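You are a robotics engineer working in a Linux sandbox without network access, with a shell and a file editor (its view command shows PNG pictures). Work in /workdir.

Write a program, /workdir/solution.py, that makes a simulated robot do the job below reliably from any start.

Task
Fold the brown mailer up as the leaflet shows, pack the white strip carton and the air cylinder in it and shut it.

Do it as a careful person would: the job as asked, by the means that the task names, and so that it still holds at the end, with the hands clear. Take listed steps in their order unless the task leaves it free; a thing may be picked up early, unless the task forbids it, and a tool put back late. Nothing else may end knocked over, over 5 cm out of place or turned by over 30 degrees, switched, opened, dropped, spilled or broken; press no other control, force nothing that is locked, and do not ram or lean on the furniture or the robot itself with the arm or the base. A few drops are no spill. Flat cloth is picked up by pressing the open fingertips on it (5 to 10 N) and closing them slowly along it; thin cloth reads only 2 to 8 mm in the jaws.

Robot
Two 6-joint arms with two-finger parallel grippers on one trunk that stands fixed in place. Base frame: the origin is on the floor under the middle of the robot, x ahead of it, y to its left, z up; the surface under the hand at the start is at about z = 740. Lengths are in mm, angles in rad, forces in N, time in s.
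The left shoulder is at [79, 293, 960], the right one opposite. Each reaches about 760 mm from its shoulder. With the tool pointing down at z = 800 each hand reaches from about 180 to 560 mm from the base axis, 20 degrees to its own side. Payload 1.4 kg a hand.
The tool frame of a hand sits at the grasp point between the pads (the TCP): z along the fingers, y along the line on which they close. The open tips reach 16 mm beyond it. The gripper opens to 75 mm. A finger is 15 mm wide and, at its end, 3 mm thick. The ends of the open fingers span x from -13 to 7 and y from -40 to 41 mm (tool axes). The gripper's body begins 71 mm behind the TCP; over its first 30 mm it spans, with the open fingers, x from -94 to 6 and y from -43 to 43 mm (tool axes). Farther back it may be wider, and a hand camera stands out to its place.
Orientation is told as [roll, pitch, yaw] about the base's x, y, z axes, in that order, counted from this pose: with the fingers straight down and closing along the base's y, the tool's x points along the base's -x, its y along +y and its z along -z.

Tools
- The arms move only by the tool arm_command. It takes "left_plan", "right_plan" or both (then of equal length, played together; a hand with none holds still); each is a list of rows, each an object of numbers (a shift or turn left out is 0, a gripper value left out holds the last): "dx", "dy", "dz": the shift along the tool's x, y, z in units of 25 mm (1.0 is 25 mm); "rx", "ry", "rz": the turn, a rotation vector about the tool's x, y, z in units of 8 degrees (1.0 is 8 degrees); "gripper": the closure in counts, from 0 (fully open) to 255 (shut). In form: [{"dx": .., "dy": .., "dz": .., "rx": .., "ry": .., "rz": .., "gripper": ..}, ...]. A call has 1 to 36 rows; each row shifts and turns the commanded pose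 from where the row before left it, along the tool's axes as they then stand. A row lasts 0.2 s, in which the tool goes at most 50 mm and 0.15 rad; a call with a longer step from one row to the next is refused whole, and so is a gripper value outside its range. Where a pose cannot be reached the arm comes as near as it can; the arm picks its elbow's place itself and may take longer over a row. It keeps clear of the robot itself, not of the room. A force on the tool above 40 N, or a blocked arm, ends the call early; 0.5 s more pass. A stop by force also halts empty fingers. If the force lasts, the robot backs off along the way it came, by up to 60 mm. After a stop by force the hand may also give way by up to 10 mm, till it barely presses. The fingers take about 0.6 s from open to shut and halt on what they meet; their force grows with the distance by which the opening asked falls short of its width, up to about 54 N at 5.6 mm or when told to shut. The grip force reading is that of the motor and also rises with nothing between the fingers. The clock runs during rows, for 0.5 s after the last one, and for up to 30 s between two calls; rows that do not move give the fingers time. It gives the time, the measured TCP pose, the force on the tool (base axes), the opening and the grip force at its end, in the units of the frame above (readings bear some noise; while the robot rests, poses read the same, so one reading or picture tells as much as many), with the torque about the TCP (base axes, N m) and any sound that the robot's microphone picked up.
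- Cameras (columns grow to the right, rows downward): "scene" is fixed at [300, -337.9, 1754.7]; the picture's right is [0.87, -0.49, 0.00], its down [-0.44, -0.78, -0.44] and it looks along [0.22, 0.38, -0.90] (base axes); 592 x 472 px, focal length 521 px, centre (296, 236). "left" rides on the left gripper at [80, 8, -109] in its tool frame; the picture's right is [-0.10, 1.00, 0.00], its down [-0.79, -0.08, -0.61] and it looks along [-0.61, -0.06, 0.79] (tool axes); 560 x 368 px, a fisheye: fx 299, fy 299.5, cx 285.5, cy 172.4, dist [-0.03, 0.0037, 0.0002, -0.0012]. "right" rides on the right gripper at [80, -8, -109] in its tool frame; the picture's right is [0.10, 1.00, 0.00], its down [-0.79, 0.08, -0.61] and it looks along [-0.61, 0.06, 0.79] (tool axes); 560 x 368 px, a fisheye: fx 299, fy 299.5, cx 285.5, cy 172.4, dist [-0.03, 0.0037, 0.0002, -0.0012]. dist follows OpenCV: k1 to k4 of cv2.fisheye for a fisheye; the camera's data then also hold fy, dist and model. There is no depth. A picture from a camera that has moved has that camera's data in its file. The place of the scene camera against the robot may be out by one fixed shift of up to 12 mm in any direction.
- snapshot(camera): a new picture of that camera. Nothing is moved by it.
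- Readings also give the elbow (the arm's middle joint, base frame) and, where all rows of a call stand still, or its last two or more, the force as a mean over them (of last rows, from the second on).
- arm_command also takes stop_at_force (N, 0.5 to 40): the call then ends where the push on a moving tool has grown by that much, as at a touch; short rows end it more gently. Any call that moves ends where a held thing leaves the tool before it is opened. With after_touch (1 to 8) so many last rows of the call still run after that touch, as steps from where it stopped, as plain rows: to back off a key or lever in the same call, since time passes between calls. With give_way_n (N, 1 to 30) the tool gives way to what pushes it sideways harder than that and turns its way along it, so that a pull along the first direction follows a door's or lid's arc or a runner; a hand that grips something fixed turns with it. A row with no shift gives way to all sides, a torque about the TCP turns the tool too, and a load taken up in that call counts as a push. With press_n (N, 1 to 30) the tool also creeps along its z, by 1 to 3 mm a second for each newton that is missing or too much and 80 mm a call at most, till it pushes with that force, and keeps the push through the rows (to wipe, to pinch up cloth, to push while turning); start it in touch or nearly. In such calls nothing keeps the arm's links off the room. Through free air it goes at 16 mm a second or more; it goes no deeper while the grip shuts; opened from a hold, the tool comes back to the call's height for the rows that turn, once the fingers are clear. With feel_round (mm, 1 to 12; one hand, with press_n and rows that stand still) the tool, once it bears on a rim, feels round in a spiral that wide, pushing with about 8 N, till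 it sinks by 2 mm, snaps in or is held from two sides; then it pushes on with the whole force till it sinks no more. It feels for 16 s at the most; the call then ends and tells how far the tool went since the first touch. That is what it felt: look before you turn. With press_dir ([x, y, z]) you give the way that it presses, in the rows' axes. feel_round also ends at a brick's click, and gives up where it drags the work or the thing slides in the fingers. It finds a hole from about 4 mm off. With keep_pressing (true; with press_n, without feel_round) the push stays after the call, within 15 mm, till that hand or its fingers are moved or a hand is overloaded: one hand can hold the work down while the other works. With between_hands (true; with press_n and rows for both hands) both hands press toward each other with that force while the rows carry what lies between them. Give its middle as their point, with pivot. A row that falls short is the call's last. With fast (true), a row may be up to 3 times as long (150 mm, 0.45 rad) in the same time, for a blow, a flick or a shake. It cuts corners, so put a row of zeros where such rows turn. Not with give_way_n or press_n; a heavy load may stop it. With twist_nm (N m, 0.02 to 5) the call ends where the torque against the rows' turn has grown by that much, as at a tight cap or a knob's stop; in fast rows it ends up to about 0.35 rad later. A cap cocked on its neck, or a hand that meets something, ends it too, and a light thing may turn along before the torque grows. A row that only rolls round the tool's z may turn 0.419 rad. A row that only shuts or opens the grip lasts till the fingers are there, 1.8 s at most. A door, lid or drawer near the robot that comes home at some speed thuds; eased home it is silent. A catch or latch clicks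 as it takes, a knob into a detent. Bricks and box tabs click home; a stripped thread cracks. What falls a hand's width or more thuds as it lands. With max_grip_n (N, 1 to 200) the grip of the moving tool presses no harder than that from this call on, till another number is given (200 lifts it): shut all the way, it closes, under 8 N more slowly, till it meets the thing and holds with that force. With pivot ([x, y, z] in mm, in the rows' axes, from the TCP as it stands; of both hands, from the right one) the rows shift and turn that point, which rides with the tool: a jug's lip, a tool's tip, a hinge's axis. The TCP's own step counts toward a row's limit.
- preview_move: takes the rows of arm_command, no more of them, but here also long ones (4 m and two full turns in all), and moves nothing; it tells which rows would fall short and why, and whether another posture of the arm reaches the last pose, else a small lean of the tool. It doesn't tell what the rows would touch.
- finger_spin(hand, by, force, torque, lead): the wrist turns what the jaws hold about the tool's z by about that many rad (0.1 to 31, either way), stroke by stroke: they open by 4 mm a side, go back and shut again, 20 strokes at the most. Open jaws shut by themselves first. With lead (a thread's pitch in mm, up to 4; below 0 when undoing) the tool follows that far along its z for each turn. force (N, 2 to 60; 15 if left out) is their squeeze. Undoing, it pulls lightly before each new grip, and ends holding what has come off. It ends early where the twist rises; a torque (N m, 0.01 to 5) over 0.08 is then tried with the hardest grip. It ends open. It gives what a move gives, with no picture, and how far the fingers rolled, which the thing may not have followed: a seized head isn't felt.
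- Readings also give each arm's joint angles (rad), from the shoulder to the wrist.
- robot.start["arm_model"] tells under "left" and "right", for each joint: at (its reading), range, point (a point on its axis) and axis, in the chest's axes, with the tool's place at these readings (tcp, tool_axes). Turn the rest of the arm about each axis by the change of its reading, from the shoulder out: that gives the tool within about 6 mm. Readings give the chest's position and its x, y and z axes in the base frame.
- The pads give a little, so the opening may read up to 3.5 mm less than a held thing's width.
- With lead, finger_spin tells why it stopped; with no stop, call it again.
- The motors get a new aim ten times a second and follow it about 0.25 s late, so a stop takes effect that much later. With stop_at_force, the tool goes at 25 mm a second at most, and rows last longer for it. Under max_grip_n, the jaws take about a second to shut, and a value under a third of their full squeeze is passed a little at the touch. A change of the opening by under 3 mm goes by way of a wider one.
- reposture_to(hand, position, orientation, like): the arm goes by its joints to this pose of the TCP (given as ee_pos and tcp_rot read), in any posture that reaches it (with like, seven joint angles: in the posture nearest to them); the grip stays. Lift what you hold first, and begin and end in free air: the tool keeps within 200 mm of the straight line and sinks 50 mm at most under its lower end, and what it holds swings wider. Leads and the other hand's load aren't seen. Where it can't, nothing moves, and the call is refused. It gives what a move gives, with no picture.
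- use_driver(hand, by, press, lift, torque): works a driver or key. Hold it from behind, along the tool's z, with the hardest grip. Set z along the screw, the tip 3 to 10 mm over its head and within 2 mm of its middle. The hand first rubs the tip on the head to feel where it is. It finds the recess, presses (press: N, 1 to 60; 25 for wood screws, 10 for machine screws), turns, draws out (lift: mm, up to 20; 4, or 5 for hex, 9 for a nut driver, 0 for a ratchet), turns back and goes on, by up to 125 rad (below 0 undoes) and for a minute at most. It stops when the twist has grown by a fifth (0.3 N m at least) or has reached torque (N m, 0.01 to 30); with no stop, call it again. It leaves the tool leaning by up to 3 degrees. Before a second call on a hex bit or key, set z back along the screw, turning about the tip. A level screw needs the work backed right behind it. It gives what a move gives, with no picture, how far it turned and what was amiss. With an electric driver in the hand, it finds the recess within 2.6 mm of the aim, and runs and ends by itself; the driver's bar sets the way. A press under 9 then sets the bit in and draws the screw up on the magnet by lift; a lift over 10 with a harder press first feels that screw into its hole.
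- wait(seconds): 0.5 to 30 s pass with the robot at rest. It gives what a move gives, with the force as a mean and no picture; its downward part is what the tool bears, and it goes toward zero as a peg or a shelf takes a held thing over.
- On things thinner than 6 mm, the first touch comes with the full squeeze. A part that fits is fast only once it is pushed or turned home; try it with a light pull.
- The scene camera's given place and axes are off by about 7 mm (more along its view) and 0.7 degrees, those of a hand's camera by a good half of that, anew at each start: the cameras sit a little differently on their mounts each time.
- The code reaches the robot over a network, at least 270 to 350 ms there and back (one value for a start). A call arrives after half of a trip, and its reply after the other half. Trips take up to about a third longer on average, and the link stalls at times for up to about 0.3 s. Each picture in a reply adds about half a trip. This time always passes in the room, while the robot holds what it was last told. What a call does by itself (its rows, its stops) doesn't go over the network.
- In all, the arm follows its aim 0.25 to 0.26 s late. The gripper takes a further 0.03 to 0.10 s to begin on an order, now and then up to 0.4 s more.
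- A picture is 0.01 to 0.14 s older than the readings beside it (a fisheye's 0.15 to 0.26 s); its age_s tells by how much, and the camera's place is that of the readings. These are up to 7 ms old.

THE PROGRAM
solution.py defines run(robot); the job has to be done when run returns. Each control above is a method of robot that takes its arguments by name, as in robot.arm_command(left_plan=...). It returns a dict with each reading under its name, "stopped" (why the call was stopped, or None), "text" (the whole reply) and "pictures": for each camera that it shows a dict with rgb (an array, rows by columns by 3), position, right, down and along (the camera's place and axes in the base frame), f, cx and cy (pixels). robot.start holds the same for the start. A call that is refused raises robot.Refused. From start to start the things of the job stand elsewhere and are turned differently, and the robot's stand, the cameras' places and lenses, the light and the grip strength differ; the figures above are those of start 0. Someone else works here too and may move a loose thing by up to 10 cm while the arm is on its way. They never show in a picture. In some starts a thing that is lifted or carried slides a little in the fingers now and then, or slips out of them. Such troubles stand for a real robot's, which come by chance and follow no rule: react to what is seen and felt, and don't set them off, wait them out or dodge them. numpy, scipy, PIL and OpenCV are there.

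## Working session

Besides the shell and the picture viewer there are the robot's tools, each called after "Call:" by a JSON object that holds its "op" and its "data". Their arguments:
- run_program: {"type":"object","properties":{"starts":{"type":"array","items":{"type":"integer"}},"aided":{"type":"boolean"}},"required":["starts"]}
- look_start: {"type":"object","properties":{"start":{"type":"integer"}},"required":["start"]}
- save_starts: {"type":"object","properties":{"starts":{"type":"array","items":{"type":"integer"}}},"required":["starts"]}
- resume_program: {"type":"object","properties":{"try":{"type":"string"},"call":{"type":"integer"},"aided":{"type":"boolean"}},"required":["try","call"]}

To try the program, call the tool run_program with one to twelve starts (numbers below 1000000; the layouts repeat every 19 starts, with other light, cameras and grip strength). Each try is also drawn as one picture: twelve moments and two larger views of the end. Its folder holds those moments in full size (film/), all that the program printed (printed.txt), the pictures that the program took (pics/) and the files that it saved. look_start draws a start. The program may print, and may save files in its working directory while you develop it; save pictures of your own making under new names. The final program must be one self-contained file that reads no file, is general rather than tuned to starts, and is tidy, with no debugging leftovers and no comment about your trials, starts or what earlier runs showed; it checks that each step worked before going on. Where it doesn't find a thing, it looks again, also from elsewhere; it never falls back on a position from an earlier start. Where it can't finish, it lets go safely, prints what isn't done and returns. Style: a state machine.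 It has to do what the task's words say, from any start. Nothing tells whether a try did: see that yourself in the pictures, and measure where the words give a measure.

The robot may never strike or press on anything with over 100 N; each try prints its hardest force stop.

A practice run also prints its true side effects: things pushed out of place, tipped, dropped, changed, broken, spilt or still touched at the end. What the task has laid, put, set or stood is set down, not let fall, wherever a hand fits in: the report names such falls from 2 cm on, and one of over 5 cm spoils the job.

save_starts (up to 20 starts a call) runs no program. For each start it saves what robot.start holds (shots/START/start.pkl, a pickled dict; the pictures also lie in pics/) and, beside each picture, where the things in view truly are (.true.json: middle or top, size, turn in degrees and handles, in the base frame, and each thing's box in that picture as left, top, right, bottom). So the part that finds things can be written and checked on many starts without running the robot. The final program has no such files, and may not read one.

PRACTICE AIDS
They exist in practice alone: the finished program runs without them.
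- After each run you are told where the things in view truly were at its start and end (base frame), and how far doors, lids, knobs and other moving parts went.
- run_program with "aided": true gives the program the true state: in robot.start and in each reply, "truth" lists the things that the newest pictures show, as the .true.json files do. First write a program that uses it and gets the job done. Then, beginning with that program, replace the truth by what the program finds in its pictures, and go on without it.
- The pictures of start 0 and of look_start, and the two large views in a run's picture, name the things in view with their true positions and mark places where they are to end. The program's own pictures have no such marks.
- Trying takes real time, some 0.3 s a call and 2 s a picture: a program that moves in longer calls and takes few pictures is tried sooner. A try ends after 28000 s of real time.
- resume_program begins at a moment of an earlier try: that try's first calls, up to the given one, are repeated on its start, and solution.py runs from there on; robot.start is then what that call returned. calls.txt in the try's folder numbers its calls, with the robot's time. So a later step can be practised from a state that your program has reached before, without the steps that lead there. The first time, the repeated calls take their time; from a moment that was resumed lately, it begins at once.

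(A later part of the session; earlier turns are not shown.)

```bash
cd /workdir; cat src/a_geo.py src/b_arm.py src/c_box.py
```

```text
import itertools
import math
import re

import cv2
import numpy as np
from scipy import ndimage
from scipy.optimize import least_squares

HANDS = ('left', 'right')
OTHER = {'left': 'right', 'right': 'left'}
SIGN = {'left': 1, 'right': -1}
TABLE = 740.0


class Trouble(Exception):
    """A step did not work."""


# ---------------------------------------------------------------- geometry

DOWN = np.diag([-1.0, 1.0, -1.0])


def sind(deg):
    return math.sin(math.radians(deg))


def cosd(deg):
    return math.cos(math.radians(deg))


def wrap(deg, period=360):
    return (deg + period / 2) % period - period / 2


def unit(v):
    v = np.asarray(v, float)
    return v / np.linalg.norm(v)


def rot(v):
    return cv2.Rodrigues(np.asarray(v, float).reshape(3, 1))[0]


def rotvec(R):
    w = np.array([R[2, 1] - R[1, 2], R[0, 2] - R[2, 0], R[1, 0] - R[0, 1]]) / 2
    s, c = np.linalg.norm(w), (np.trace(R) - 1) / 2
    if s < 1e-6:
        return w if c > 0 else cv2.Rodrigues(np.ascontiguousarray(R))[0].ravel()
    return w * math.atan2(s, c) / s


def rx(deg):
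    return rot([math.radians(deg), 0, 0])


def ry(deg):
    return rot([0, math.radians(deg), 0])


def rz(deg):
    return rot([0, 0, math.radians(deg)])


def pose(p=(0, 0, 0), R=None):
    T = np.eye(4)
    T[:3, 3] = p
    if R is not None:
        T[:3, :3] = R
    return T


def on_table(x, y, yaw):
    return pose((x, y, TABLE), rz(yaw))


def yaw_of(T):
    return math.degrees(math.atan2(T[1, 0], T[0, 0]))


def inv(T):
    return pose(-T[:3, :3].T @ T[:3, 3], T[:3, :3].T)


def apply(T, P):
    return np.asarray(P, float) @ T[:3, :3].T + T[:3, 3]


def twist(v):
    return pose(v[:3], rot(v[3:6]))


def about(point, axis, deg):
    p = np.asarray(point, float)
    R = rot(math.radians(deg) * unit(axis))
    return pose(p - R @ p, R)


def blend(A, B, s):
    return pose(A[:3, 3] + s * (B[:3, 3] - A[:3, 3]), A[:3, :3] @ rot(s * rotvec(A[:3, :3].T @ B[:3, :3])))


def gap(A, B):
    return np.linalg.norm(A[:3, 3] - B[:3, 3]), np.linalg.norm(rotvec(A[:3, :3].T @ B[:3, :3]))


def aim(heading=0, tilt=0, roll=0):
    """A hand's orientation: turned by heading, the fingers swung forward by tilt and to the left by roll."""
    return rz(heading) @ ry(-tilt) @ rx(roll) @ DOWN


def lean(deg, heading=0, tilt=0, back=0):
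    """The same, with the hand then leant back toward -x and out toward +y."""
    return rx(-deg) @ ry(-back) @ aim(heading, tilt)


def lens(picture, P):
    """Pixels of points given in the camera's own axes."""
    x, y, z = P[..., 0], P[..., 1], P[..., 2]
    if picture.get('model') == 'fisheye':
        r = np.hypot(x, y)
        a, k = np.arctan2(r, z), picture['dist']
        s = a * (1 + a * a * (k[0] + a * a * (k[1] + a * a * (k[2] + a * a * k[3])))) / np.maximum(r, 1e-9)
        return np.stack([picture['cx'] + picture['f'] * x * s, picture['cy'] + picture['fy'] * y * s], -1)
    return np.stack([picture['cx'] + picture['f'] * x / z, picture['cy'] + picture['f'] * y / z], -1)


def cam_pose(picture):
    u, _, vt = np.linalg.svd(np.array([picture['right'], picture['down'], picture['along']]).T)
    return pose(picture['position'], u @ vt)


def read_pose(reading, hand):
    a = reading[hand + '_tcp_rot']
    return pose(reading[hand + '_ee_pos'], rot([0, 0, a[2]]) @ rot([0, a[1], 0]) @ rot([a[0], 0, 0]) @ DOWN)
# ---------------------------------------------------------------- the arms

JOINTS = [0, 1, 3, 4, 5, 6]
TIP = np.array([0, 0, 16.0])
OPEN = 75.0
EASY_JOINTS = np.array([0, .5, 1.5, 1.1, 1.57, 0])
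HAND_CORNERS = [(x, y, z) for x, ys, z in ((96, 18, -117), (-94, 44, -56), (6, 44, -82), (-45, 30, -190)) for y in (ys, -ys)]
SHOULDERS = 172                # how far forward the robot's shoulder beam comes, with a margin
GIVE = 1 / np.array([80, 80, 80, 10, 10, 10.0]) + [.001, .001, .001, .009, .009, .009]    # rad per N m
LINK_WEIGHTS = np.array([1.47, .98, .47, .4, .7])[:, None] * [0, 0, -9.81e-3]
# An arm's errors: joint offsets, the camera's mount, the arm's mount and the sag of each joint.
ERROR_MEAN = np.r_[np.zeros(18), np.radians([0, .07, .05, .4, 0, 0])]
ERROR_SIGMA = np.r_[.02, .02, .02, .08, .04, .08, 3, 3, 7, .006, .006, .006, 20, 20, 10, .012, .012, .003,
                    np.radians([.01, .04, .06, .15, .15, .1])]


class Chain:
    """Kinematics of one arm, in the base frame."""

    def __init__(self, model, chest):
        self.q0 = np.array(model['at'])[JOINTS]
        self.lo, self.hi = np.array(model['range'])[JOINTS].T
        self.points = np.array(model['point'])[JOINTS] + chest
        self.axes = np.array([unit(model['axis'][j]) for j in JOINTS])
        u, _, vt = np.linalg.svd(np.array(model['tool_axes']).T)
        self.tool = pose(np.array(model['tcp']) + chest, u @ vt)

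    def frames(self, q):
        R, t = np.eye(3), np.zeros(3)
        points, axes = [], []
        for p, a, d in zip(self.points, self.axes, q - self.q0):
            points.append(R @ p + t)
            axes.append(R @ a)
            S = rot(a * d)
            t = t + R @ (p - S @ p)
            R = R @ S
        return pose(t, R) @ self.tool, np.array(points), np.array(axes)

    def fk(self, q):
        return self.frames(q)[0]

    def ik(self, T, at, q, lo, hi):
        """Joint angles for a pose, and what is left over (mm, rad). At a joint's end the point `at` counts most."""
        q, goal = np.clip(q, lo, hi), apply(T, at)
        for _ in range(40):
            F, points, axes = self.frames(q)
            P = apply(F, at)
            e = np.r_[goal - P, 40 * rotvec(T[:3, :3] @ F[:3, :3].T)]
            J = np.vstack([np.cross(axes, P - points).T, 40 * axes.T])
            for _ in range(3):
                d = np.linalg.solve(J.T @ J + 10 * np.eye(6), J.T @ e)
                stuck = (q <= lo) & (d < 0) | (q >= hi) & (d > 0)
                if not stuck.any():
                    break
                J[:, stuck] = 0
            if np.abs(d).max() < 5e-5:
                break
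            q = np.clip(q + d * min(1.0, 0.3 / np.abs(d).max()), lo, hi)
        return q, (np.linalg.norm(e[:3]), np.linalg.norm(e[3:]) / 40)


class Model:
    """Where a hand and its camera truly are for given joint readings."""

    def __init__(self, start, hand):
        self.chain = Chain(start['arm_model'][hand], np.array(start['chest position']))
        self.lens = inv(read_pose(start, hand)) @ cam_pose(start['pictures'][hand])
        self.root = pose(self.chain.points[0])
        self.error = ERROR_MEAN.copy()

    def load(self, q):
        F, points, axes = self.chain.frames(q)
        centres = np.vstack([(points[1:5] + points[2:6]) / 2, apply(F, [-35, 0, -85])])
        return np.array([np.cross(centres[max(j - 1, 0):] - points[j], LINK_WEIGHTS[max(j - 1, 0):]).sum(0) @ axes[j]
                         for j in range(6)])

    def mount(self, e):
        return self.root @ twist(e[12:18]) @ inv(self.root)

    def tool(self, q, e=None, load=None):
        e = self.error if e is None else e
        load = self.load(q) if load is None else load
        return self.mount(e) @ self.chain.fk(q + e[:6] + e[18:] * load)

    def camera(self, e=None):
        return self.lens @ twist((self.error if e is None else e)[6:12])

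    def solve(self, way, q):
        """Joint readings that truly bring the hand to the way, and by how much they miss it (mm, rad)."""
        c, e = self.chain, self.error
        shift = e[:6] + e[18:] * self.load(q)
        q, miss = c.ik(inv(self.mount(e)) @ way.T, way.at, q + shift, c.lo + shift + .03, c.hi + shift - .03)
        return q - e[:6] - e[18:] * self.load(q - shift), miss

    def command(self, way, q):
        """The pose to ask for so that the soft arm comes to the way and pushes there as it says."""
        q, miss = self.solve(way, q)
        F, points, axes = self.chain.frames(q)
        torque = np.cross(axes, apply(F, way.at) - points) @ way.push / 1000
        return q, self.chain.fk(q + torque * GIVE), miss


class Way:
    """A hand's pose, told by the place P of its point `at`, with the push of that point and the jaws' width."""

    def __init__(self, P, R, at=TIP, push=(0, 0, 0), width=None):
        self.P, self.at, self.push = (np.array(v, float) for v in (P, at, push))
        self.R, self.width = R, width

    @property
    def T(self):
        return pose(self.P - self.R @ self.at, self.R)

    def but(self, **changes):
        return Way(**{**self.__dict__, **changes})

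    def shifted(self, x=0, y=0, z=0):
        return self.but(P=self.P + (x, y, z))

    def moved(self, X):
        return Way(apply(X, self.P), X[:3, :3] @ self.R, self.at, X[:3, :3] @ self.push, self.width)

    def sided(self, hand):
        """The way itself for the left hand, its mirror image for the right."""
        S = np.diag([1.0, SIGN[hand], 1])
        return Way(S @ self.P, S @ self.R @ S, S @ self.at, S @ self.push, self.width)

    def toward(self, other, s):
        at = self.at + s * (other.at - self.at)
        a, b = apply(self.T, at), apply(other.T, at)
        return Way(a + s * (b - a), self.R @ rot(s * rotvec(self.R.T @ other.R)), at,
                   self.push + s * (other.push - self.push), other.width)


class Arms:
    """Moves the hands through ways given in the base frame."""

    def __init__(self, robot):
        self.robot, self.reading = robot, robot.start
        self.model = {h: Model(robot.start, h) for h in HANDS}
        self.way, self.q, self.asked = {}, {}, {}
        for h in HANDS:
            self.sync(h)

    def joints(self, hand):
        return np.array(self.reading[hand + '_joint angles'])[JOINTS]

    def tool(self, hand):
        return self.model[hand].tool(self.joints(hand))

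    def width(self, hand):
        return self.reading[hand + '_width']

    def lag(self, hand):
        """How far the hand's point is from where it was sent."""
        way = self.way[hand]
        return way.P - apply(self.tool(hand), way.at)

    def sync(self, hand):
        T = self.tool(hand)
        self.way[hand], self.q[hand] = Way(apply(T, TIP), T[:3, :3]), self.joints(hand)
        self.asked[hand] = read_pose(self.reading, hand)

    def span(self, hand, P):
        """The distance of points from the arm's upright first axis."""
        return np.linalg.norm((P - self.model[hand].root[:3, 3])[..., :2], axis=-1)

    def stance(self, hand, P, heading=None):
        """A hand's easy orientation at P: upright when near, leaning toward its shoulder when far."""
        out = P - self.model[hand].root[:3, 3]
        bearing = math.degrees(math.atan2(out[1], out[0]))
        tilt = np.clip((self.span(hand, P) - 410) / 4, 0, 50)
        return rz(bearing) @ ry(-tilt) @ aim(-bearing / 2 if heading is None else heading - bearing)

    def reaches(self, hand, way, margin=0):
        """Whether the hand gets there with some travel left in each joint, and clear of the robot's shoulders."""
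        model = self.model[hand]
        q, miss = model.solve(way, EASY_JOINTS)
        spare = np.minimum(q - model.chain.lo, model.chain.hi - q).min()
        return miss[0] < 1 and miss[1] < .01 and spare > .12 and apply(way.T, HAND_CORNERS)[:, 0].min() > SHOULDERS + margin

    def rows(self, paths, step, turn):
        """For each hand the (way, joints, pose to ask for) of every row; the hands take each leg together."""
        rows = {h: [(self.way[h], self.q[h], self.asked[h])] for h in paths}
        for k in range(max(map(len, paths.values()))):
            legs = {h: (rows[h][-1][0], path[min(k, len(path) - 1)]) for h, path in paths.items()}
            count = 1
            for h, (a, b) in legs.items():
                far, angle = gap(rows[h][-1][2], self.model[h].command(b, rows[h][-1][1])[1])
                count = max(count, np.linalg.norm(apply(a.T, b.at) - b.P) / step, gap(a.T, b.T)[1] / turn,
                            far / 42, angle / .13, np.linalg.norm(a.push - b.push) / 4)
            count = math.ceil(count - 1e-6)
            for i in range(count):
                ends, parts = {}, 1
                for h, (a, b) in legs.items():
                    way = a.toward(b, (i + 1) / count)
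                    q, asked, miss = self.model[h].command(way, rows[h][-1][1])
                    self.missed(h, miss)
                    far, angle = gap(rows[h][-1][2], asked)
                    ends[h], parts = (way, q, rows[h][-1][2], asked), max(parts, int(max(far / 49, angle / .148)) + 1)
                for h, (way, q, before, asked) in ends.items():
                    rows[h] += [(way, q, blend(before, asked, (j + 1) / parts)) for j in range(parts)]
        return {h: r[1:] for h, r in rows.items()}

    def missed(self, hand, miss):
        if miss[0] > 15 or miss[1] > .5:
            raise Trouble(f'a pose is out of the {hand} arm\'s reach')

    def go(self, paths, step=35, turn=0.12, rest=0, retries=2, **options):
        rows = {h: r + r[-1:] * rest for h, r in self.rows(paths, step, turn).items()}
        while all(rows.values()):
            before = {h: [self.asked[h]] + [row[2] for row in r] for h, r in rows.items()}
            self.reading = self.robot.arm_command(**{h + '_plan': [self.row(h, *row) for row in r[:36]] for h, r in rows.items()}, **options)
            if self.reading['stopped'] and 'left the tool' not in self.reading['stopped']:
                return self.resume(rows, step, turn, retries, options)
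            done = 36
            for key, text in self.reading.items():
                if 'out of reach' in key:
                    done = self.fell_short(key.split()[0], text, before)
            rows = {h: r[done:] for h, r in rows.items()}

    def fell_short(self, hand, text, asked):
        """A row that fell short ends its call. A little is let pass; gives the number of rows that ran."""
        done = int(re.search(r'row (\d+)', text)[1])
        short = [float(v) for v in re.search(r'short by ([\d.]+) mm and ([\d.]+)', text).groups()]
        self.asked.update({h: poses[done] for h, poses in asked.items()})
        row = gap(asked[hand][done - 1], asked[hand][done])
        self.asked[hand] = blend(asked[hand][done], asked[hand][done - 1], min(1, max(short[0] / (row[0] + 1), short[1] / (row[1] + .02))))
        if short[0] > 25 or short[1] > .2:
            for h in asked:
                self.sync(h)
            raise Trouble(f'a pose is out of the {hand} arm\'s reach ({text})')
        return done

    def resume(self, rows, step, turn, retries, options):
        """After a stop. If the hand that pins the work was jolted and has let up, it presses again and the move goes on."""
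        why = self.reading['stopped']
        pressing = {h: way for h, way in self.way.items() if h not in rows and f'({h} hand)' in why and way.push[2] < -10}
        for h in (*rows, *pressing):
            self.sync(h)
        number = re.search(r'row (\d+)', why)
        if not (pressing and number and retries):
            raise Trouble(f'a move was cut short ({why})')
        self.go({h: [way.but(push=(0, 0, 0)), way] for h, way in pressing.items()}, step=6, retries=0)
        self.go({h: [row[0] for row in r[max(int(number[1]) - 3, 0):]] for h, r in rows.items()}, step, turn, 0, retries - 1, **options)

    def travel(self, hand, way, rest=0):
        """Goes straight to a way, turning the hand the way round that its wrist allows."""
        model, here = self.model[hand], self.way[hand].but(push=(0, 0, 0))
        roll = model.solve(way, EASY_JOINTS)[0][5] - self.q[hand][5]
        half = here.toward(way, .5)
        options = [half, half.but(R=half.R @ rz(180))]
        self.go({hand: [min(options, key=lambda w: abs(model.solve(w, self.q[hand])[0][5] - self.q[hand][5] - roll / 2)), way]}, rest=rest)

    def row(self, hand, way, q, asked):
        D = inv(self.asked[hand]) @ asked
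        v = np.r_[D[:3, 3] / 25, rotvec(D[:3, :3]) / math.radians(8)]
        row = dict(zip(('dx', 'dy', 'dz', 'rx', 'ry', 'rz'), v.round(5).tolist()))
        if way.width is not None:
            row['gripper'] = round(255 * (1 - way.width / OPEN))
        self.way[hand], self.q[hand], self.asked[hand] = way, q, asked
        return row

    def anchor(self):
        """Sets the commanded poses anew, as they creep over many relative steps. The hands must be in free air."""
        for h in HANDS:
            R = self.asked[h][:3, :3] @ DOWN
            angles = [math.atan2(R[2, 1], R[2, 2]), -math.asin(R[2, 0]), math.atan2(R[1, 0], R[0, 0])]
            try:
                self.reading = self.robot.reposture_to(hand=h, position=self.asked[h][:3, 3].tolist(), orientation=angles,
                                                       like=self.reading[h + '_joint angles'])
            except self.robot.Refused:
                pass

    def wait(self, seconds):
        self.reading = self.robot.wait(seconds=seconds)
# ---------------------------------------------------------------- the mailer

# The mailer in its own frame: origin under the middle of the base, x toward the lid, y to the left.
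CARD = 2.6
ITEMS = {'carton': (150, 45, 20), 'cylinder': (113, 32, 19)}
ITEM_HAND = {'carton': 'right', 'cylinder': 'left'}
def mirrored(points):
    return [(x, -y) for x, y in reversed(points)]
def band(x0, x1, y):
    return [(x0, -y), (x1, -y), (x1, y), (x0, y)]
def make_panels():
    """name: (parent, a point of the crease, its axis, outline), all as the blank lies flat."""
    P = {'base': (None, (0, 0), (0, 0), band(-59, 59, 103.4)),
         'front': ('base', (-59, 0), (0, 1), band(-121.5, -59, 100)),
         'back': ('base', (59, 0), (0, -1), band(59, 122, 100)),
         'lid': ('back', (122, 0), (0, -1), band(122, 237, 92)),
         'flap': ('lid', (237, 0), (0, -1), [(237, -88), (275, -88), (288, -83), (293, -70), (293, 70), (288, 83), (275, 88), (237, 88)])}
    ear = [(62, 100), (119, 100), (119, 132), (106, 155), (65, 155), (62, 152)]
    left = {'front ear': ('front', 100, [(-x, y) for x, y in reversed(ear)]),
            'back ear': ('back', 100, ear),
            'outer': ('base', 103.4, [(-59, 103.4), (59, 103.4), (59, 166.4), (-59, 166.4)]),
            'top': ('{} outer', 166.4, [(-54, 166.4), (54, 166.4), (54, 173.2), (-54, 173.2)]),
            'inner': ('{} top', 173.2, [(-54, 173.2), (54, 173.2), (54, 234.7), (-54, 234.7)]),
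            'wing': ('lid', 92, [(126, 92), (229, 92), (211, 145), (174, 145), (156, 135), (140, 122), (129, 106)])}
    for side, s in (('left', 1), ('right', -1)):
        for name, (parent, y, outline) in left.items():
            P[f'{side} {name}'] = (parent.format(side), (0, s * y), (s, 0), outline if s > 0 else mirrored(outline))
    return P
PANELS = make_panels()
def panel_poses(angles):
    T = {'base': np.eye(4)}
    for name, (parent, point, axis, _) in PANELS.items():
        if parent:
            T[name] = T[parent] @ about((*point, CARD / 2), (*axis, 0), angles.get(name, 0))
    return T
```

```bash
cd /workdir; cat src/d_see.py; cat mont.py edit.py
```

```text
# ---------------------------------------------------------------- the pictures

DESK = np.array([(x, y, TABLE) for x, y in [(260, -330), (420, -330), (570, -330), (570, 0), (570, 380), (420, 380), (260, 380), (260, 0)]])
FINGER_ENDS = np.array([[6, 39.3, 15.5], [6, -39.3, 15.5]])
HAND_BALLS = [(0, 38, 10, 12), (0, -38, 10, 12), (-15, 40, -22, 30), (-15, -40, -22, 30), (-15, 25, -65, 38), (-15, -25, -65, 38), (-68, 25, -65, 42),
              (-68, -25, -65, 42), (-45, 0, -120, 42), (-45, 0, -170, 42), (5, 0, -120, 16), (30, 0, -120, 16), (55, 0, -120, 16), (83, 0, -118, 27)]
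# What is printed on each item's top: its size, its blue patches and its dark patches (x0, x1, y0, y1, depth of shade).
PRINTS = {'carton': ((148, 42), [(-75, -52, -23, 23, 1)],
                     [(-75, -52, -23, 23, .3), (-44, 67, 4, 14, .8), (-44, 26, -13, -7, .3), (35, 64, -17, -3, .8)]),
          'cylinder': ((90, 30), [(-33, -25, -4, 4, 1), (25, 33, -4, 4, 1)],
                       [(-46, 46, -16, 16, .2), (-20, 20, -7, 7, 0), (-17, 17, -4, 4, .35), (-46, -38, -16, 16, 1), (38, 46, -16, 16, 1)])}


def make_rims(step=6):
    """Points along the outline of each panel as the blank lies flat: panel number, place and outward normal."""
    rims = []
    for k, (_, _, _, outline) in enumerate(PANELS.values()):
        corners = np.c_[outline, np.zeros(len(outline))]
        for a, b in zip(corners, np.roll(corners, -1, axis=0)):
            count = round(np.linalg.norm(b - a) / step)
            rims += [(k, a + (b - a) * (i + .5) / count, np.cross(unit(b - a), (0, 0, 1))) for i in range(count) if count > 1]
    return [np.array(column) for column in zip(*rims)]


RIM_PANEL, RIM_POINT, RIM_NORMAL = make_rims()


def placed(box, angles, panels, points):
    """Where points of the flat blank come to be, each on its panel."""
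    T = (box @ np.array(list(panel_poses(angles).values())))[panels]
    return np.einsum('nij,nj->ni', T[:, :3, :3], points) + T[:, :3, 3]


def sample(image, uv):
    uv = uv.astype(np.float32)
    return cv2.remap(image, uv[..., 0], uv[..., 1], cv2.INTER_LINEAR)


def likeness(image, pattern, least):
    """Normalised correlation at each place, in which a contrast below `least` counts for little."""
    pattern = pattern - pattern.mean()
    mean = cv2.blur(image, pattern.shape[::-1])
    spread = np.maximum(cv2.blur(image * image, pattern.shape[::-1]) - mean * mean, 0) + least ** 2
    return np.maximum(cv2.filter2D(image, -1, pattern), 0) / np.sqrt(spread * pattern.size * (pattern ** 2).sum())


def paint(size, patches, grain):
    x, y = np.meshgrid(*[(np.arange(4 * n) + .5 - 2 * n) * grain / 4 for n in 2 * (np.array(size) / grain / 2).astype(int) + 1])
    image = np.zeros(x.shape, np.float32)
    for x0, x1, y0, y1, shade in patches:
        image[(x0 < x) & (x < x1) & (y0 < y) & (y < y1)] = shade
    return cv2.resize(cv2.GaussianBlur(image, (0, 0), 6 / grain), None, fx=.25, fy=.25, interpolation=cv2.INTER_AREA)


class View:
    """A picture with its camera's pose. `card` is 1 where card shows, -1 where none does and 0 where that can't be told."""

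    def __init__(self, picture, T, limbs):
        self.picture, self.T, self.shape = picture, T, picture['rgb'].shape[:2]
        hidden = np.zeros(self.shape, np.uint8)
        for *centre, radius in limbs:
            P = apply(inv(T), centre)
            if P[2] > 1.5 * radius:
                cv2.circle(hidden, lens(picture, P).astype(int).tolist(), int(picture['f'] * (radius + 6) / P[2]), 1, -1)
        self.free = hidden == 0
        rgb = picture['rgb'].astype(np.float32) + 1
        desk = rgb[(self.fill([self.pixels(DESK)]) > 0) & self.free]
        desk = desk if len(desk) > 5000 else rgb.reshape(-1, 3)
        desk = desk[desk[:, 0] > .6 * np.percentile(desk[:, 0], 85)]
        warmth = np.log(desk[:, 0] / desk[:, 2])
        self.rgb = rgb / np.median(desk[warmth < np.percentile(warmth, 10) + .12], axis=0).astype(np.float32) + .04
        self.warmth = np.log(self.rgb[..., 0] / self.rgb[..., 2])
        card = np.clip((cv2.GaussianBlur(self.warmth, (0, 0), .7) - .2) / .12, -1, 1)
        self.card = card * (self.free & np.where(card > 0, self.rgb[..., 0] > .2, self.rgb.max(-1) > .5))

    def pixels(self, P):
        return lens(self.picture, apply(inv(self.T), P))

    def fill(self, polygons):
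        mask = np.zeros(self.shape, np.uint8)
        for uv in polygons:
            cv2.fillPoly(mask, [np.clip(uv * 16, -1e5, 1e5).astype(np.int32)], 1, shift=4)
        return mask

    def cover(self, box, angles):
        """The mailer's silhouette."""
        uv = self.pixels(placed(box, angles, OUTLINE_PANEL, OUTLINE_POINT))
        return self.fill(np.split(uv, np.flatnonzero(np.diff(OUTLINE_PANEL)) + 1))

    def rim(self, box, angles):
        """The points that make up the silhouette: their panels, places, pixels and outward normals in the picture."""
        at = lambda shift: self.pixels(placed(box, angles, RIM_PANEL, RIM_POINT + shift))
        uv = at(0)
        normal = (at(np.cross(RIM_NORMAL, (0, 0, 1))) - uv) @ [[0, -1], [1, 0]]
        normal *= (np.sign(((at(RIM_NORMAL) - uv) * normal).sum(1)) / (np.linalg.norm(normal, axis=1) + 1e-9))[:, None]
        face = (((at((0, 0, CARD)) - uv) * normal).sum(1) > 0)[:, None] * np.array([0, 0, CARD])
        uv = at(face)
        covered = sample(self.cover(box, angles), uv[:, None] + normal[:, None] * np.array([-4, 2.5, 5])[:, None])
        keep = (covered == (1, 0, 0)).all(1)
        return RIM_PANEL[keep], (RIM_POINT + face)[keep], uv[keep], normal[keep]

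    def edges(self, box, angles, reach):
        """The same, with the pixels at which the card is seen to end, up to `reach` pixels away."""
        panels, points, uv, normal = self.rim(box, angles)
        if not len(uv):
            return panels, points, uv, normal
        steps = np.arange(-reach - 4, reach + 4.1, .5)
        line = uv[:, None] + normal[:, None] * steps[:, None]
        card, blue = sample(self.card, line), sample(np.ascontiguousarray(self.rgb[..., 2]), line)
        drop = ndimage.correlate1d(card, np.r_[np.ones(6), 0, -np.ones(6)] / 12)[:, 8:-8]
        i, j = np.arange(len(uv)), (drop - .1 * np.abs(steps[8:-8]) / reach).argmax(1) + 8
        rise = np.maximum(np.diff(blue[i[:, None], j[:, None] + np.arange(-5, 6)]), 0) ** 2
        found = uv + normal * (steps[j] + rise @ np.arange(-2.25, 2.3, .5) / (rise.sum(1) + 1e-9))[:, None]
        keep = (card[i, j - 5] > .5) & (card[i, j + 5] < -.5) & (blue[i, j + 5] > 1.15 * blue[i, j - 5])
        return panels[keep], points[keep], found[keep], normal[keep]

    def search(self, layers, score, centre, reach, yaws, grain):
        """The pose on a level plane, near the centre, at which the score of the turned top view is highest."""
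        half = int((reach + 80) / grain)
        steps = np.arange(-2 * half, 2 * half + 1) * grain / 2
        uv = self.pixels(np.dstack([*np.meshgrid(steps, steps), np.zeros((len(steps),) * 2)]) + centre)
        tops = [cv2.GaussianBlur(sample(layer.astype(np.float32), uv), (0, 0), .8) for layer in layers]
        near = np.hypot(*np.meshgrid(steps[::2], steps[::2])) < reach
        best = []
        for yaw in yaws:
            turn = 2 * rz(yaw)[:2, :2]
            warp = np.c_[turn, 2 * half - turn @ (half, half)]
            scores = near * score(*[cv2.warpAffine(top, warp, near.shape, flags=cv2.WARP_INVERSE_MAP | cv2.INTER_LINEAR) for top in tops])
            _, value, _, at = cv2.minMaxLoc(scores)
            best.append((value, *(centre + rz(yaw) @ np.r_[np.subtract(at, half), 0] * grain)[:2], yaw))
        value, x, y, yaw = max(best)
        return value, on_table(x, y, yaw)

    def find_blank(self, grain=6):
        """The flat blank's rough pose, or None."""
        shape = np.zeros((91, 111), np.uint8)
        for _, _, _, outline in PANELS.values():
            cv2.fillPoly(shape, [(16 * (np.array(outline) / grain + (55, 45))).astype(np.int32)], 1, shift=4)
        pattern = 2 * shape.astype(np.float32) - cv2.dilate(shape, np.ones((9, 9)))
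        score = lambda card: cv2.filter2D(card, -1, pattern / np.abs(pattern).sum(), borderType=cv2.BORDER_CONSTANT)
        value, T = self.search([self.card], score, (380, 0, TABLE), 480, range(0, 360, 4), grain)
        return T if value > .55 else None

    def find_item(self, name, near, reach, level=0):
        """How well the item's print is matched near a point of the table, and at which pose."""
        size, blue, dark = PRINTS[name]
        layers = [np.clip(-self.warmth - .08, 0, .6) * self.free, np.clip(1.2 - self.rgb[..., 2], 0, 1) * self.free]
        def best(centre, reach, yaws, grain):
            patterns = [paint(size, patches, grain) for patches in (blue, dark)]
            score = lambda a, b: np.sqrt(likeness(a, patterns[0], .03) * likeness(b, patterns[1], .05))
            return self.search(layers, score, (*centre[:2], TABLE + level + ITEMS[name][2]), reach, yaws, grain)
        T = best(near, reach, range(0, 360, 10), 3)[1]
        return best(T[:3, 3], 8, yaw_of(T) + np.arange(-7.5, 7.6, 1.5), 1.25)

    def bare(self):
        """Where the picture shows bare table."""
        light = cv2.GaussianBlur(self.rgb.mean(-1), (0, 0), 1)
        rough = cv2.morphologyEx(light, cv2.MORPH_GRADIENT, np.ones((3, 3)))
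        return ndimage.median_filter(self.free & (light > .6) & (rough < .07) & (cv2.blur(np.ptp(self.rgb, axis=-1), (3, 3)) < .12), 3)

    def finger_end(self, uv):
        """The pixel at which the dark finger ends that is expected near uv, or None."""
        x0, y0, zoom = int(uv[0]) - 28, int(uv[1]) - 24, 4
        grey = cv2.resize(self.rgb[y0:y0 + 60, x0:x0 + 56].max(-1), None, fx=zoom, fy=zoom, interpolation=cv2.INTER_CUBIC)
        dark, light = np.percentile(grey[-8 * zoom:], 10), np.percentile(grey[:30 * zoom], 20)
        for _ in range(2):
            blobs = ndimage.label(grey < (dark + light) / 2)[0]
            if light < 1.5 * dark + .08 or not blobs[-1].any():
                return None
            ys, xs = np.nonzero(blobs == np.bincount(blobs[-1][blobs[-1] > 0]).argmax())
            top, xs = ys.min(), xs[ys < ys.min() + 3 * zoom]
            if top < 5 * zoom or np.ptp(xs) > 10 * zoom:
                return None
            light = np.median(grey[top - 4 * zoom:top - 2 * zoom, max(0, int(xs.mean()) - 3 * zoom):int(xs.mean()) + 3 * zoom])
        return np.array([x0 + (xs.mean() + .5) / zoom - .5, y0 + top / zoom - .5])


def make_outlines(step=30):
    points = [(k, (*p, CARD / 2)) for k, (_, _, _, outline) in enumerate(PANELS.values()) for a, b in zip(outline, outline[1:] + outline[:1])
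              for p in np.linspace(a, b, math.ceil(math.dist(a, b) / step), endpoint=False)]
    return [np.array(column) for column in zip(*points)]


OUTLINE_PANEL, OUTLINE_POINT = make_outlines()


def settle(views, state, size, coarse=True):
    """Fits the mailer to the views. state(u) is its pose and its angles, where u is expected to lie within about 1 of zero.

    Gives u, its covariance, and the share of the visible outline that the picture bears out.
    """
    u = np.zeros(size)
    if coarse:
        def overlap(v):
            return sum((view.card * view.cover(*state(v))).sum() for view in views) - 15 * v @ v
        best = overlap(u)
        for step in (1, .5, .25, .12):
            for _ in range(6):
                before = best
                for change in np.vstack([np.eye(size), -np.eye(size)]) * step:
                    value = overlap(u + change)
                    if value > best:
                        best, u = value, u + change
                if best == before:
                    break
    for reach in (10, 6, 4, 3):
        found = [(view, *view.edges(*state(u), reach)) for view in views]
        def misfit(v):
            box, angles = state(v)
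            return np.concatenate([((view.pixels(placed(box, angles, panels, points)) - uv) * normal).sum(1)
                                   for view, panels, points, uv, normal in found])
        for _ in range(3):
            r = misfit(u)
            J = np.array([misfit(u + d) - r for d in 1e-3 * np.eye(size)]).T / 1e-3
            weight = .5 / (1 + (r / (reach / 4)) ** 2)
            covariance = np.linalg.inv(J.T * weight @ J + np.eye(size))
            u = u - covariance @ (J.T * weight @ r + u)
    visible = sum((np.abs(sample(view.card, (uv + 3 * normal)[None])) > .5).sum() for view in views
                  for _, _, uv, normal in [view.rim(*state(u))] if len(uv))
    return u, covariance, (np.abs(r) < 1.5).sum() / max(visible, 30)


def sighting(view, box):
    """The flat blank's pose in the camera's axes and a square root of its weight, or None if it shows too little."""
    _, _, uv, normal = view.rim(box, {})
    if len(uv) < 40:
        return None
    card, centre = cv2.GaussianBlur(view.card, (0, 0), 3), np.array(view.shape[::-1]) / 2
    shifts = np.array([(x, y) for x in range(-54, 55, 3) for y in range(-54, 55, 3)])
    options = []
    for roll in range(-9, 10, 3):
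        inside, outside = [centre + (uv + d * normal - centre) @ rz(roll)[:2, :2].T + shifts[:, None] for d in (-5, 5)]
        scores = (sample(card, inside) - sample(card, outside)).sum(1)
        options.append((scores.max(), roll, *shifts[scores.argmax()] / view.picture['f']))
    _, roll, right, down = max(options)
    X = pose(R=rot([-down, right, 0]) @ rz(roll)) @ inv(view.T) @ box
    sigma = np.array([20, 20, 20, .08, .08, .08])
    u, covariance, share = settle([view], lambda u: (view.T @ twist(u * sigma) @ X, {}), 6, coarse=False)
    covariance = covariance * np.outer(sigma, sigma) + np.diag([.5, .5, .5, .002, .002, .002]) ** 2
    return (twist(u * sigma) @ X, np.linalg.cholesky(np.linalg.inv(covariance)).T) if share > .6 else None


class Eyes:
    """Takes pictures and finds out where the cameras and hands truly are."""

    def __init__(self, arms):
        self.arms = arms
        self.scene = cam_pose(arms.robot.start['pictures']['scene'])
        self.clutter = self.room = False
        self.wide = None

    def note_room(self, room):
        """Adds pixels of the scene camera that show the table, or the flat things of the job."""
        self.room = self.room | room
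        self.wide = cv2.distanceTransform(np.uint8(self.room), cv2.DIST_L2, 3)

    def clear(self, P, margin=0):
        """Whether the scene camera has seen past these points, and so many pixels round them."""
        return sample(self.wide, lens(self.arms.robot.start['pictures']['scene'], apply(inv(self.scene), P))[None])[0] > margin + .5

    def risk(self, way):
        """How much of a hand would be low over the table where something may stand."""
        P = apply(way.T, [np.add(ball[:3], ball[3] * d) for ball in HAND_BALLS for d in np.vstack([np.eye(3), -np.eye(3)])])
        return (np.clip(TABLE + 110 - P[:, 2], 0, 50) / 50) @ ~self.clear(P, 5)

    def limbs(self, hand):
        """Balls that cover an arm."""
        points = self.arms.model[hand].chain.frames(self.arms.joints(hand))[1]
        balls = [(*P, radius) for k, radius in ((1, 55), (2, 62), (3, 62), (4, 55)) for P in np.linspace(points[k], points[k + 1], 9)]
        return balls + [(*apply(self.arms.tool(hand), ball[:3]), ball[3]) for ball in HAND_BALLS]

    def look(self, camera):
        picture = self.arms.robot.snapshot(camera=camera)['pictures'][camera]
        limbs = [ball for h in HANDS if h != camera for ball in self.limbs(h)]
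        if camera in HANDS:
            return View(picture, self.arms.tool(camera) @ self.arms.model[camera].camera(), limbs)
        view = View(picture, self.scene, limbs)
        view.card[self.clutter] = 0
        return view

    def calibrate(self, box, scene, shots):
        """Fits the errors of arms and cameras to views of the flat blank, (hand, joints, view) each. Gives the blank's pose."""
        models, given = self.arms.model, cam_pose(scene.picture)
        ends = {}
        for h in HANDS:
            views = [view for hand, _, view in shots if hand == h]
            for k, uv in enumerate(lens(views[0].picture, apply(inv(models[h].lens), FINGER_ENDS))):
                found = [end for view in views for end in [view.finger_end(uv)] if end is not None]
                if found:
                    ends[h, k] = views[0].picture, np.median(found, axis=0)
        def unpack(u):
            errors = {h: ERROR_MEAN + ERROR_SIGMA * u[9 + 24 * k:33 + 24 * k] for k, h in enumerate(HANDS)}
            return box @ pose((50 * u[0], 50 * u[1], 0), rz(5 * u[2])), given @ twist(u[3:9] * [8, 8, 14, .012, .012, .012]), errors
        def misfit(u):
            blank, camera, errors = unpack(u)
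            parts = [u] + [3 * (lens(picture, apply(inv(models[h].camera(errors[h])), FINGER_ENDS[k])) - uv) for (h, k), (picture, uv) in ends.items()]
            for h, q, load, (X, weight) in seen:
                E = inv(models[h].tool(q, errors[h], load) @ models[h].camera(errors[h]) if h else camera) @ blank @ inv(X)
                parts.append(weight @ np.r_[E[:3, 3], rotvec(E[:3, :3])])
            return np.concatenate(parts)
        u = np.zeros(57)
        for _ in range(2):
            seen = [(h, q, h and models[h].load(q), found) for h, q, view in [(None, None, scene)] + shots
                    for found in [sighting(view, unpack(u)[0])] if found]
            fit = least_squares(misfit, u, loss='soft_l1', f_scale=2, ftol=1e-3)
            u = fit.x
            blank, scene.T, errors = unpack(u)
            for h, q, view in shots:
                view.T = models[h].tool(q, errors[h]) @ models[h].camera(errors[h])
        counts = [sum(s[0] == h for s in seen) for h in (None, *HANDS)]
        #% print('calibrate', counts, len(ends), 'cost %.0f' % fit.cost, 'prior %.0f' % (u @ u), 'worst %.1f' % np.abs(fit.fun[57:]).max())
        if counts[0] < 1 or min(counts[1:]) < 4 or fit.cost > 150:
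            return None
        self.scene = scene.T
        self.clutter = cv2.dilate(((scene.card > 0) > cv2.dilate(scene.cover(blank, {}), np.ones((9, 9)))).astype(np.uint8), np.ones((5, 5))) > 0
        for h in HANDS:
            models[h].error = errors[h]
            self.arms.sync(h)
        return blank
import sys,pickle,cv2,numpy as np,glob,os
def load(run):
    d=sorted(glob.glob(f'runs/{int(run):03d}_*'))[0]
    f=glob.glob(d+'/**/log.pkl',recursive=True)[0]
    return pickle.load(open(f,'rb'))
def pics(log):
    return [(tag,c,p,r) for tag,r,_ in log if tag.startswith('snap') for c,p in r['pictures'].items()]
def montage(ims,cols=3,out='pics/m.png',w=560,h=400,labels=None):
    T=[]
    for i,a in enumerate(ims):
        s=min(w/a.shape[1],h/a.shape[0]); a=cv2.resize(a,None,fx=s,fy=s,interpolation=cv2.INTER_CUBIC if s>1 else cv2.INTER_AREA)
        t=np.zeros((h,w,3),np.uint8); t[:a.shape[0],:a.shape[1]]=a[:h,:w]
        if labels: cv2.putText(t,labels[i],(3,14),0,0.5,(255,255,0),1,cv2.LINE_AA)
        T.append(t)
    while len(T)%cols: T.append(np.zeros_like(T[0]))
    cv2.imwrite(out,np.vstack([np.hstack(T[k:k+cols]) for k in range(0,len(T),cols)])[...,::-1])
if __name__=='__main__':
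    P=pics(load(sys.argv[1])); sel=eval('list(range(len(P)))['+sys.argv[2]+']') if ':' in sys.argv[2] else eval('['+sys.argv[2]+']')
    cols=int(sys.argv[3]) if len(sys.argv)>3 else 3
    w=int(sys.argv[4]) if len(sys.argv)>4 else 560
    print(len(P))
    montage([P[i][2]['rgb'] for i in sel],cols,labels=[f'{i} {P[i][1]} {P[i][0][5:]}' for i in sel],w=w,h=int(w*368/560))
import re
class F:
    def __init__(s, path='src/e_job.py'): s.p=path; s.s=open(path).read()
    def find(s,name):
        m=re.search(r'^( *)def %s\(.*?(?=^\1def |^class |^\1@|\Z)'%name,s.s,re.S|re.M); assert m,name; return m
    def rep(s,name,new):
        m=s.find(name); s.s=s.s[:m.start()]+(new.strip('\n')+'\n\n' if new else '')+s.s[m.end():]
    def sub(s,a,b):
        assert a in s.s,a; s.s=s.s.replace(a,b)
    def add(s,new): s.s=s.s.rstrip('\n')+'\n\n'+new.strip('\n')+'\n'
    def save(s): open(s.p,'w').write(s.s.rstrip('\n')+'\n')
```

```bash
cd /workdir; cut -c1-200 runs/053_start0/trace.txt | sed -n '/clear_table/,$p' | head -90; head -60 runs/053_start0/trace.txt | grep -A3 calibrate
```

```text
== 35 clear_table t=73 21:18:22
36 find:3 #15 scene
   item carton 0.87 (621,-299,-52) err(0.1,2.1,0.5)
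37 find:3 #16 scene
   item cylinder 0.90 (552,358,107) err(-11.5,-2.4,0.0)
park carton [ 585. -330.] 0.0
38 pick:9 r(248,-152,100)d(-1,-2,1)F(-6,-4,-2)w75
39 look_at:2 #17 right
   item carton 0.86 (622,-300,-52) err(1.3,2.1,0.5)
40 pick:18 r(292,-172,7)d(-0,1,0)F(-1,-2,-1)w75
41 pick:19 r(292,-172,7)d(-1,1,-1)F(0,-0,-0)w45
42 transfer:4 r(292,-172,42)d(-7,-2,-10)F(-1,0,-0)w45
43 transfer:5 r(273,-233,42)d(5,15,2)F(-6,-2,-1)w15 stopped: stopped in row 8 (right hand): the held thing left the tool; the commanded pose is now the measured one
44 transfer:6 r(273,-233,21)d(5,15,2)F(7,4,-1)w0
45 transfer:7 r(273,-233,7)d(-3,12,-5)F(6,2,-0)w0
46 transfer:8 r(273,-233,7)d(-1,12,-4)F(0,0,-0)w75
47 transfer:9 r(273,-233,102)d(3,13,-8)F(-1,0,-2)w75
== 47 turn_blank t=129 21:19:13
48 drag:16 l(0,135,13)d(2,1,4)F(-4,-0,1)w0 r(0,-135,13)d(27,64,7)F(-3,-3,1)w0 M(430,6,-26.5)
49 drag:17 l(0,135,3)d(-0,3,1)F(-4,-1,6)w0 r(0,-135,3)d(25,62,-1)F(-1,0,4)w0
50 drag:18 l(-155,0,3)d(11,-2,0)F(4,1,3)w0 r(94,-104,3)d(30,49,-1)F(-6,-4,3)w0 M(393,-27,12.3)
51 drag:19 l(-155,0,48)d(-1,2,-4)F(0,1,-1)w0 r(94,-104,48)d(28,47,-3)F(-2,-1,-1)w0 M(393,-26,12.5 t0 z1)
52 drag:20 l(-210,195,130)d(-2,1,-3)F(0,-0,0)w0 r(36,-286,130)d(2,59,-1)F(2,3,-0)w0
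53 see:6 #18 scene
   see 0.98 M(391,-31,11.9) err(0.8,-0.7,0.4) sd(0.6,0.7,0.2)
== 53 turn_blank t=144 21:19:34
54 drag:16 l(185,115,13)d(0,1,2)F(-4,2,1)w0 r(-90,-127,13)d(56,41,4)F(-2,-1,1)w0
55 drag:17 l(185,115,3)d(-0,1,1)F(1,-0,5)w0 r(-90,-127,3)d(53,41,-1)F(-0,-0,2)w0
56 drag:18 l(18,205,3)d(9,-3,-2)F(4,-1,4)w0 r(-6,-161,3)d(59,28,-1)F(-3,-0,1)w0 M(390,-44,42.9)
57 drag:19 l(18,205,48)d(0,1,-3)F(-0,1,-1)w0 r(-6,-161,48)d(43,28,-3)F(-5,-0,0)w0
58 drag:20 l(2,307,130)d(1,-2,-3)F(3,-0,-1)w0 r(-109,-221,130)d(38,47,-1)F(3,1,1)w0
59 see:6 #19 scene
   see 0.94 M(388,-49,42.2) err(0.1,-1.3,0.4) sd(0.6,0.6,0.2)
== 59 turn_blank t=159 21:19:55
60 drag:16 l(185,115,13)d(3,-2,1)F(1,-1,1)w0 r(-90,-127,13)d(55,3,4)F(-0,-0,1)w0
61 drag:17 l(185,115,3)d(2,-1,-1)F(1,-1,6)w0 r(-90,-127,3)d(53,4,-1)F(1,-1,5)w0
62 drag:18 l(88,204,3)d(-0,-6,0)F(2,-4,5)w0 r(-44,-138,3)d(63,-4,-1)F(-7,3,2)w0 M(384,-51,68.2 t0 z1)
63 drag:19 l(88,204,48)d(-1,1,-4)F(-0,-0,-1)w0 r(-44,-138,48)d(49,-1,-4)F(3,-0,-2)w0
64 drag:20 l(171,276,130)d(2,-0,-2)F(1,-3,-1)w0 r(-191,-124,130)d(56,22,-1)F(4,-1,0)w0 M(384,-51,68.1 t0 z1)
65 see:6 #20 scene
   see 0.97 M(382,-56,67.6) err(-0.2,-1.0,0.5) sd(0.6,0.6,0.2)
== 65 turn_blank t=174 21:20:14
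66 drag:16 l(265,-0,13)d(2,-1,2)F(-1,3,1)w0 r(-90,-127,13)d(40,-26,3)F(1,-2,1)w0 M(384,-51,68.0 t0 z1)
67 drag:17 l(265,-0,3)d(1,-0,-0)F(-0,-0,4)w0 r(-90,-127,3)d(40,-24,-2)F(2,-4,5)w0 M(384,-51,67.9 t0 z1)
68 drag:18 l(221,160,3)d(-2,-4,0)F(1,-3,5)w0 r(-44,-109,3)d(49,-25,-2)F(-4,1,2)w0 M(355,-48,90.2 t0 z1)
69 drag:19 l(221,160,48)d(-1,1,-5)F(0,0,-1)w0 r(-44,-109,48)d(44,-31,-5)F(-2,3,-0)w0
70 drag:20 l(281,172,130)d(-1,2,-5)F(0,-0,-1)w0 r(-218,-34,130)d(58,-6,-1)F(2,-2,0)w0 M(355,-48,90.3 t0 z1) Lo=-0
71 see:6 #21 scene
   see 0.99 M(354,-52,89.6) err(-0.7,-1.2,0.3) sd(0.7,0.7,0.2)
== 71 turn_blank t=188 21:20:31
72 drag:16 l(265,0,13)d(2,-2,1)F(0,-0,1)w0 r(-90,0,13)d(46,-52,3)F(0,-1,2)w0 M(355,-48,90.2 t0 z1)
73 drag:17 l(265,0,3)d(1,-3,-0)F(1,0,4)w0 r(-90,0,3)d(46,-49,-1)F(-0,1,3)w0 M(355,-48,90.2)
74 drag:18 l(262,18,3)d(1,-1,0)F(0,-5,7)w0 r(-93,15,3)d(46,-33,-0)F(0,-3,2)w0 M(337,-52,90.0)
75 drag:19 l(262,18,48)d(2,-1,-4)F(-1,-1,-0)w0 r(-93,15,48)d(50,-46,-1)F(-1,5,-0)w0
76 drag:20 l(322,26,130)d(-2,-1,-5)F(0,3,-1)w0 r(-218,22,130)d(53,-30,1)F(1,-2,-0)w0 Lo=-0
77 see:6 #22 scene
   see 0.99 M(336,-55,89.4) err(-0.6,-1.5,0.5) sd(0.7,0.7,0.2)
== 77 turn_blank t=200 21:20:48
calibrate [1, 7, 7] 4 cost 32 prior 18 worst 2.0
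gauge [-1.8 -4.6] yaw -1.0
left [0.3, -0.8, -0.4, -0.2, -0.2, 1.0, 1.3, -0.9, -0.3, -0.7, 0.1, 0.7, -0.2, 0.1, -0.2, 0.5, -0.2, -0.0, -0.0, -0.3, 0.2, -0.2, 0.5, 0.0]
right [-0.1, -0.8, -0.0, 0.3, 0.6, -1.0, 0.9, -2.1, 1.1, -1.3, -0.2, 1.0, 0.1, 0.1, -0.3, -0.1, -0.0, -0.0, -0.0, -0.1, -0.3, -0.2, 0.2, 0.0]
```

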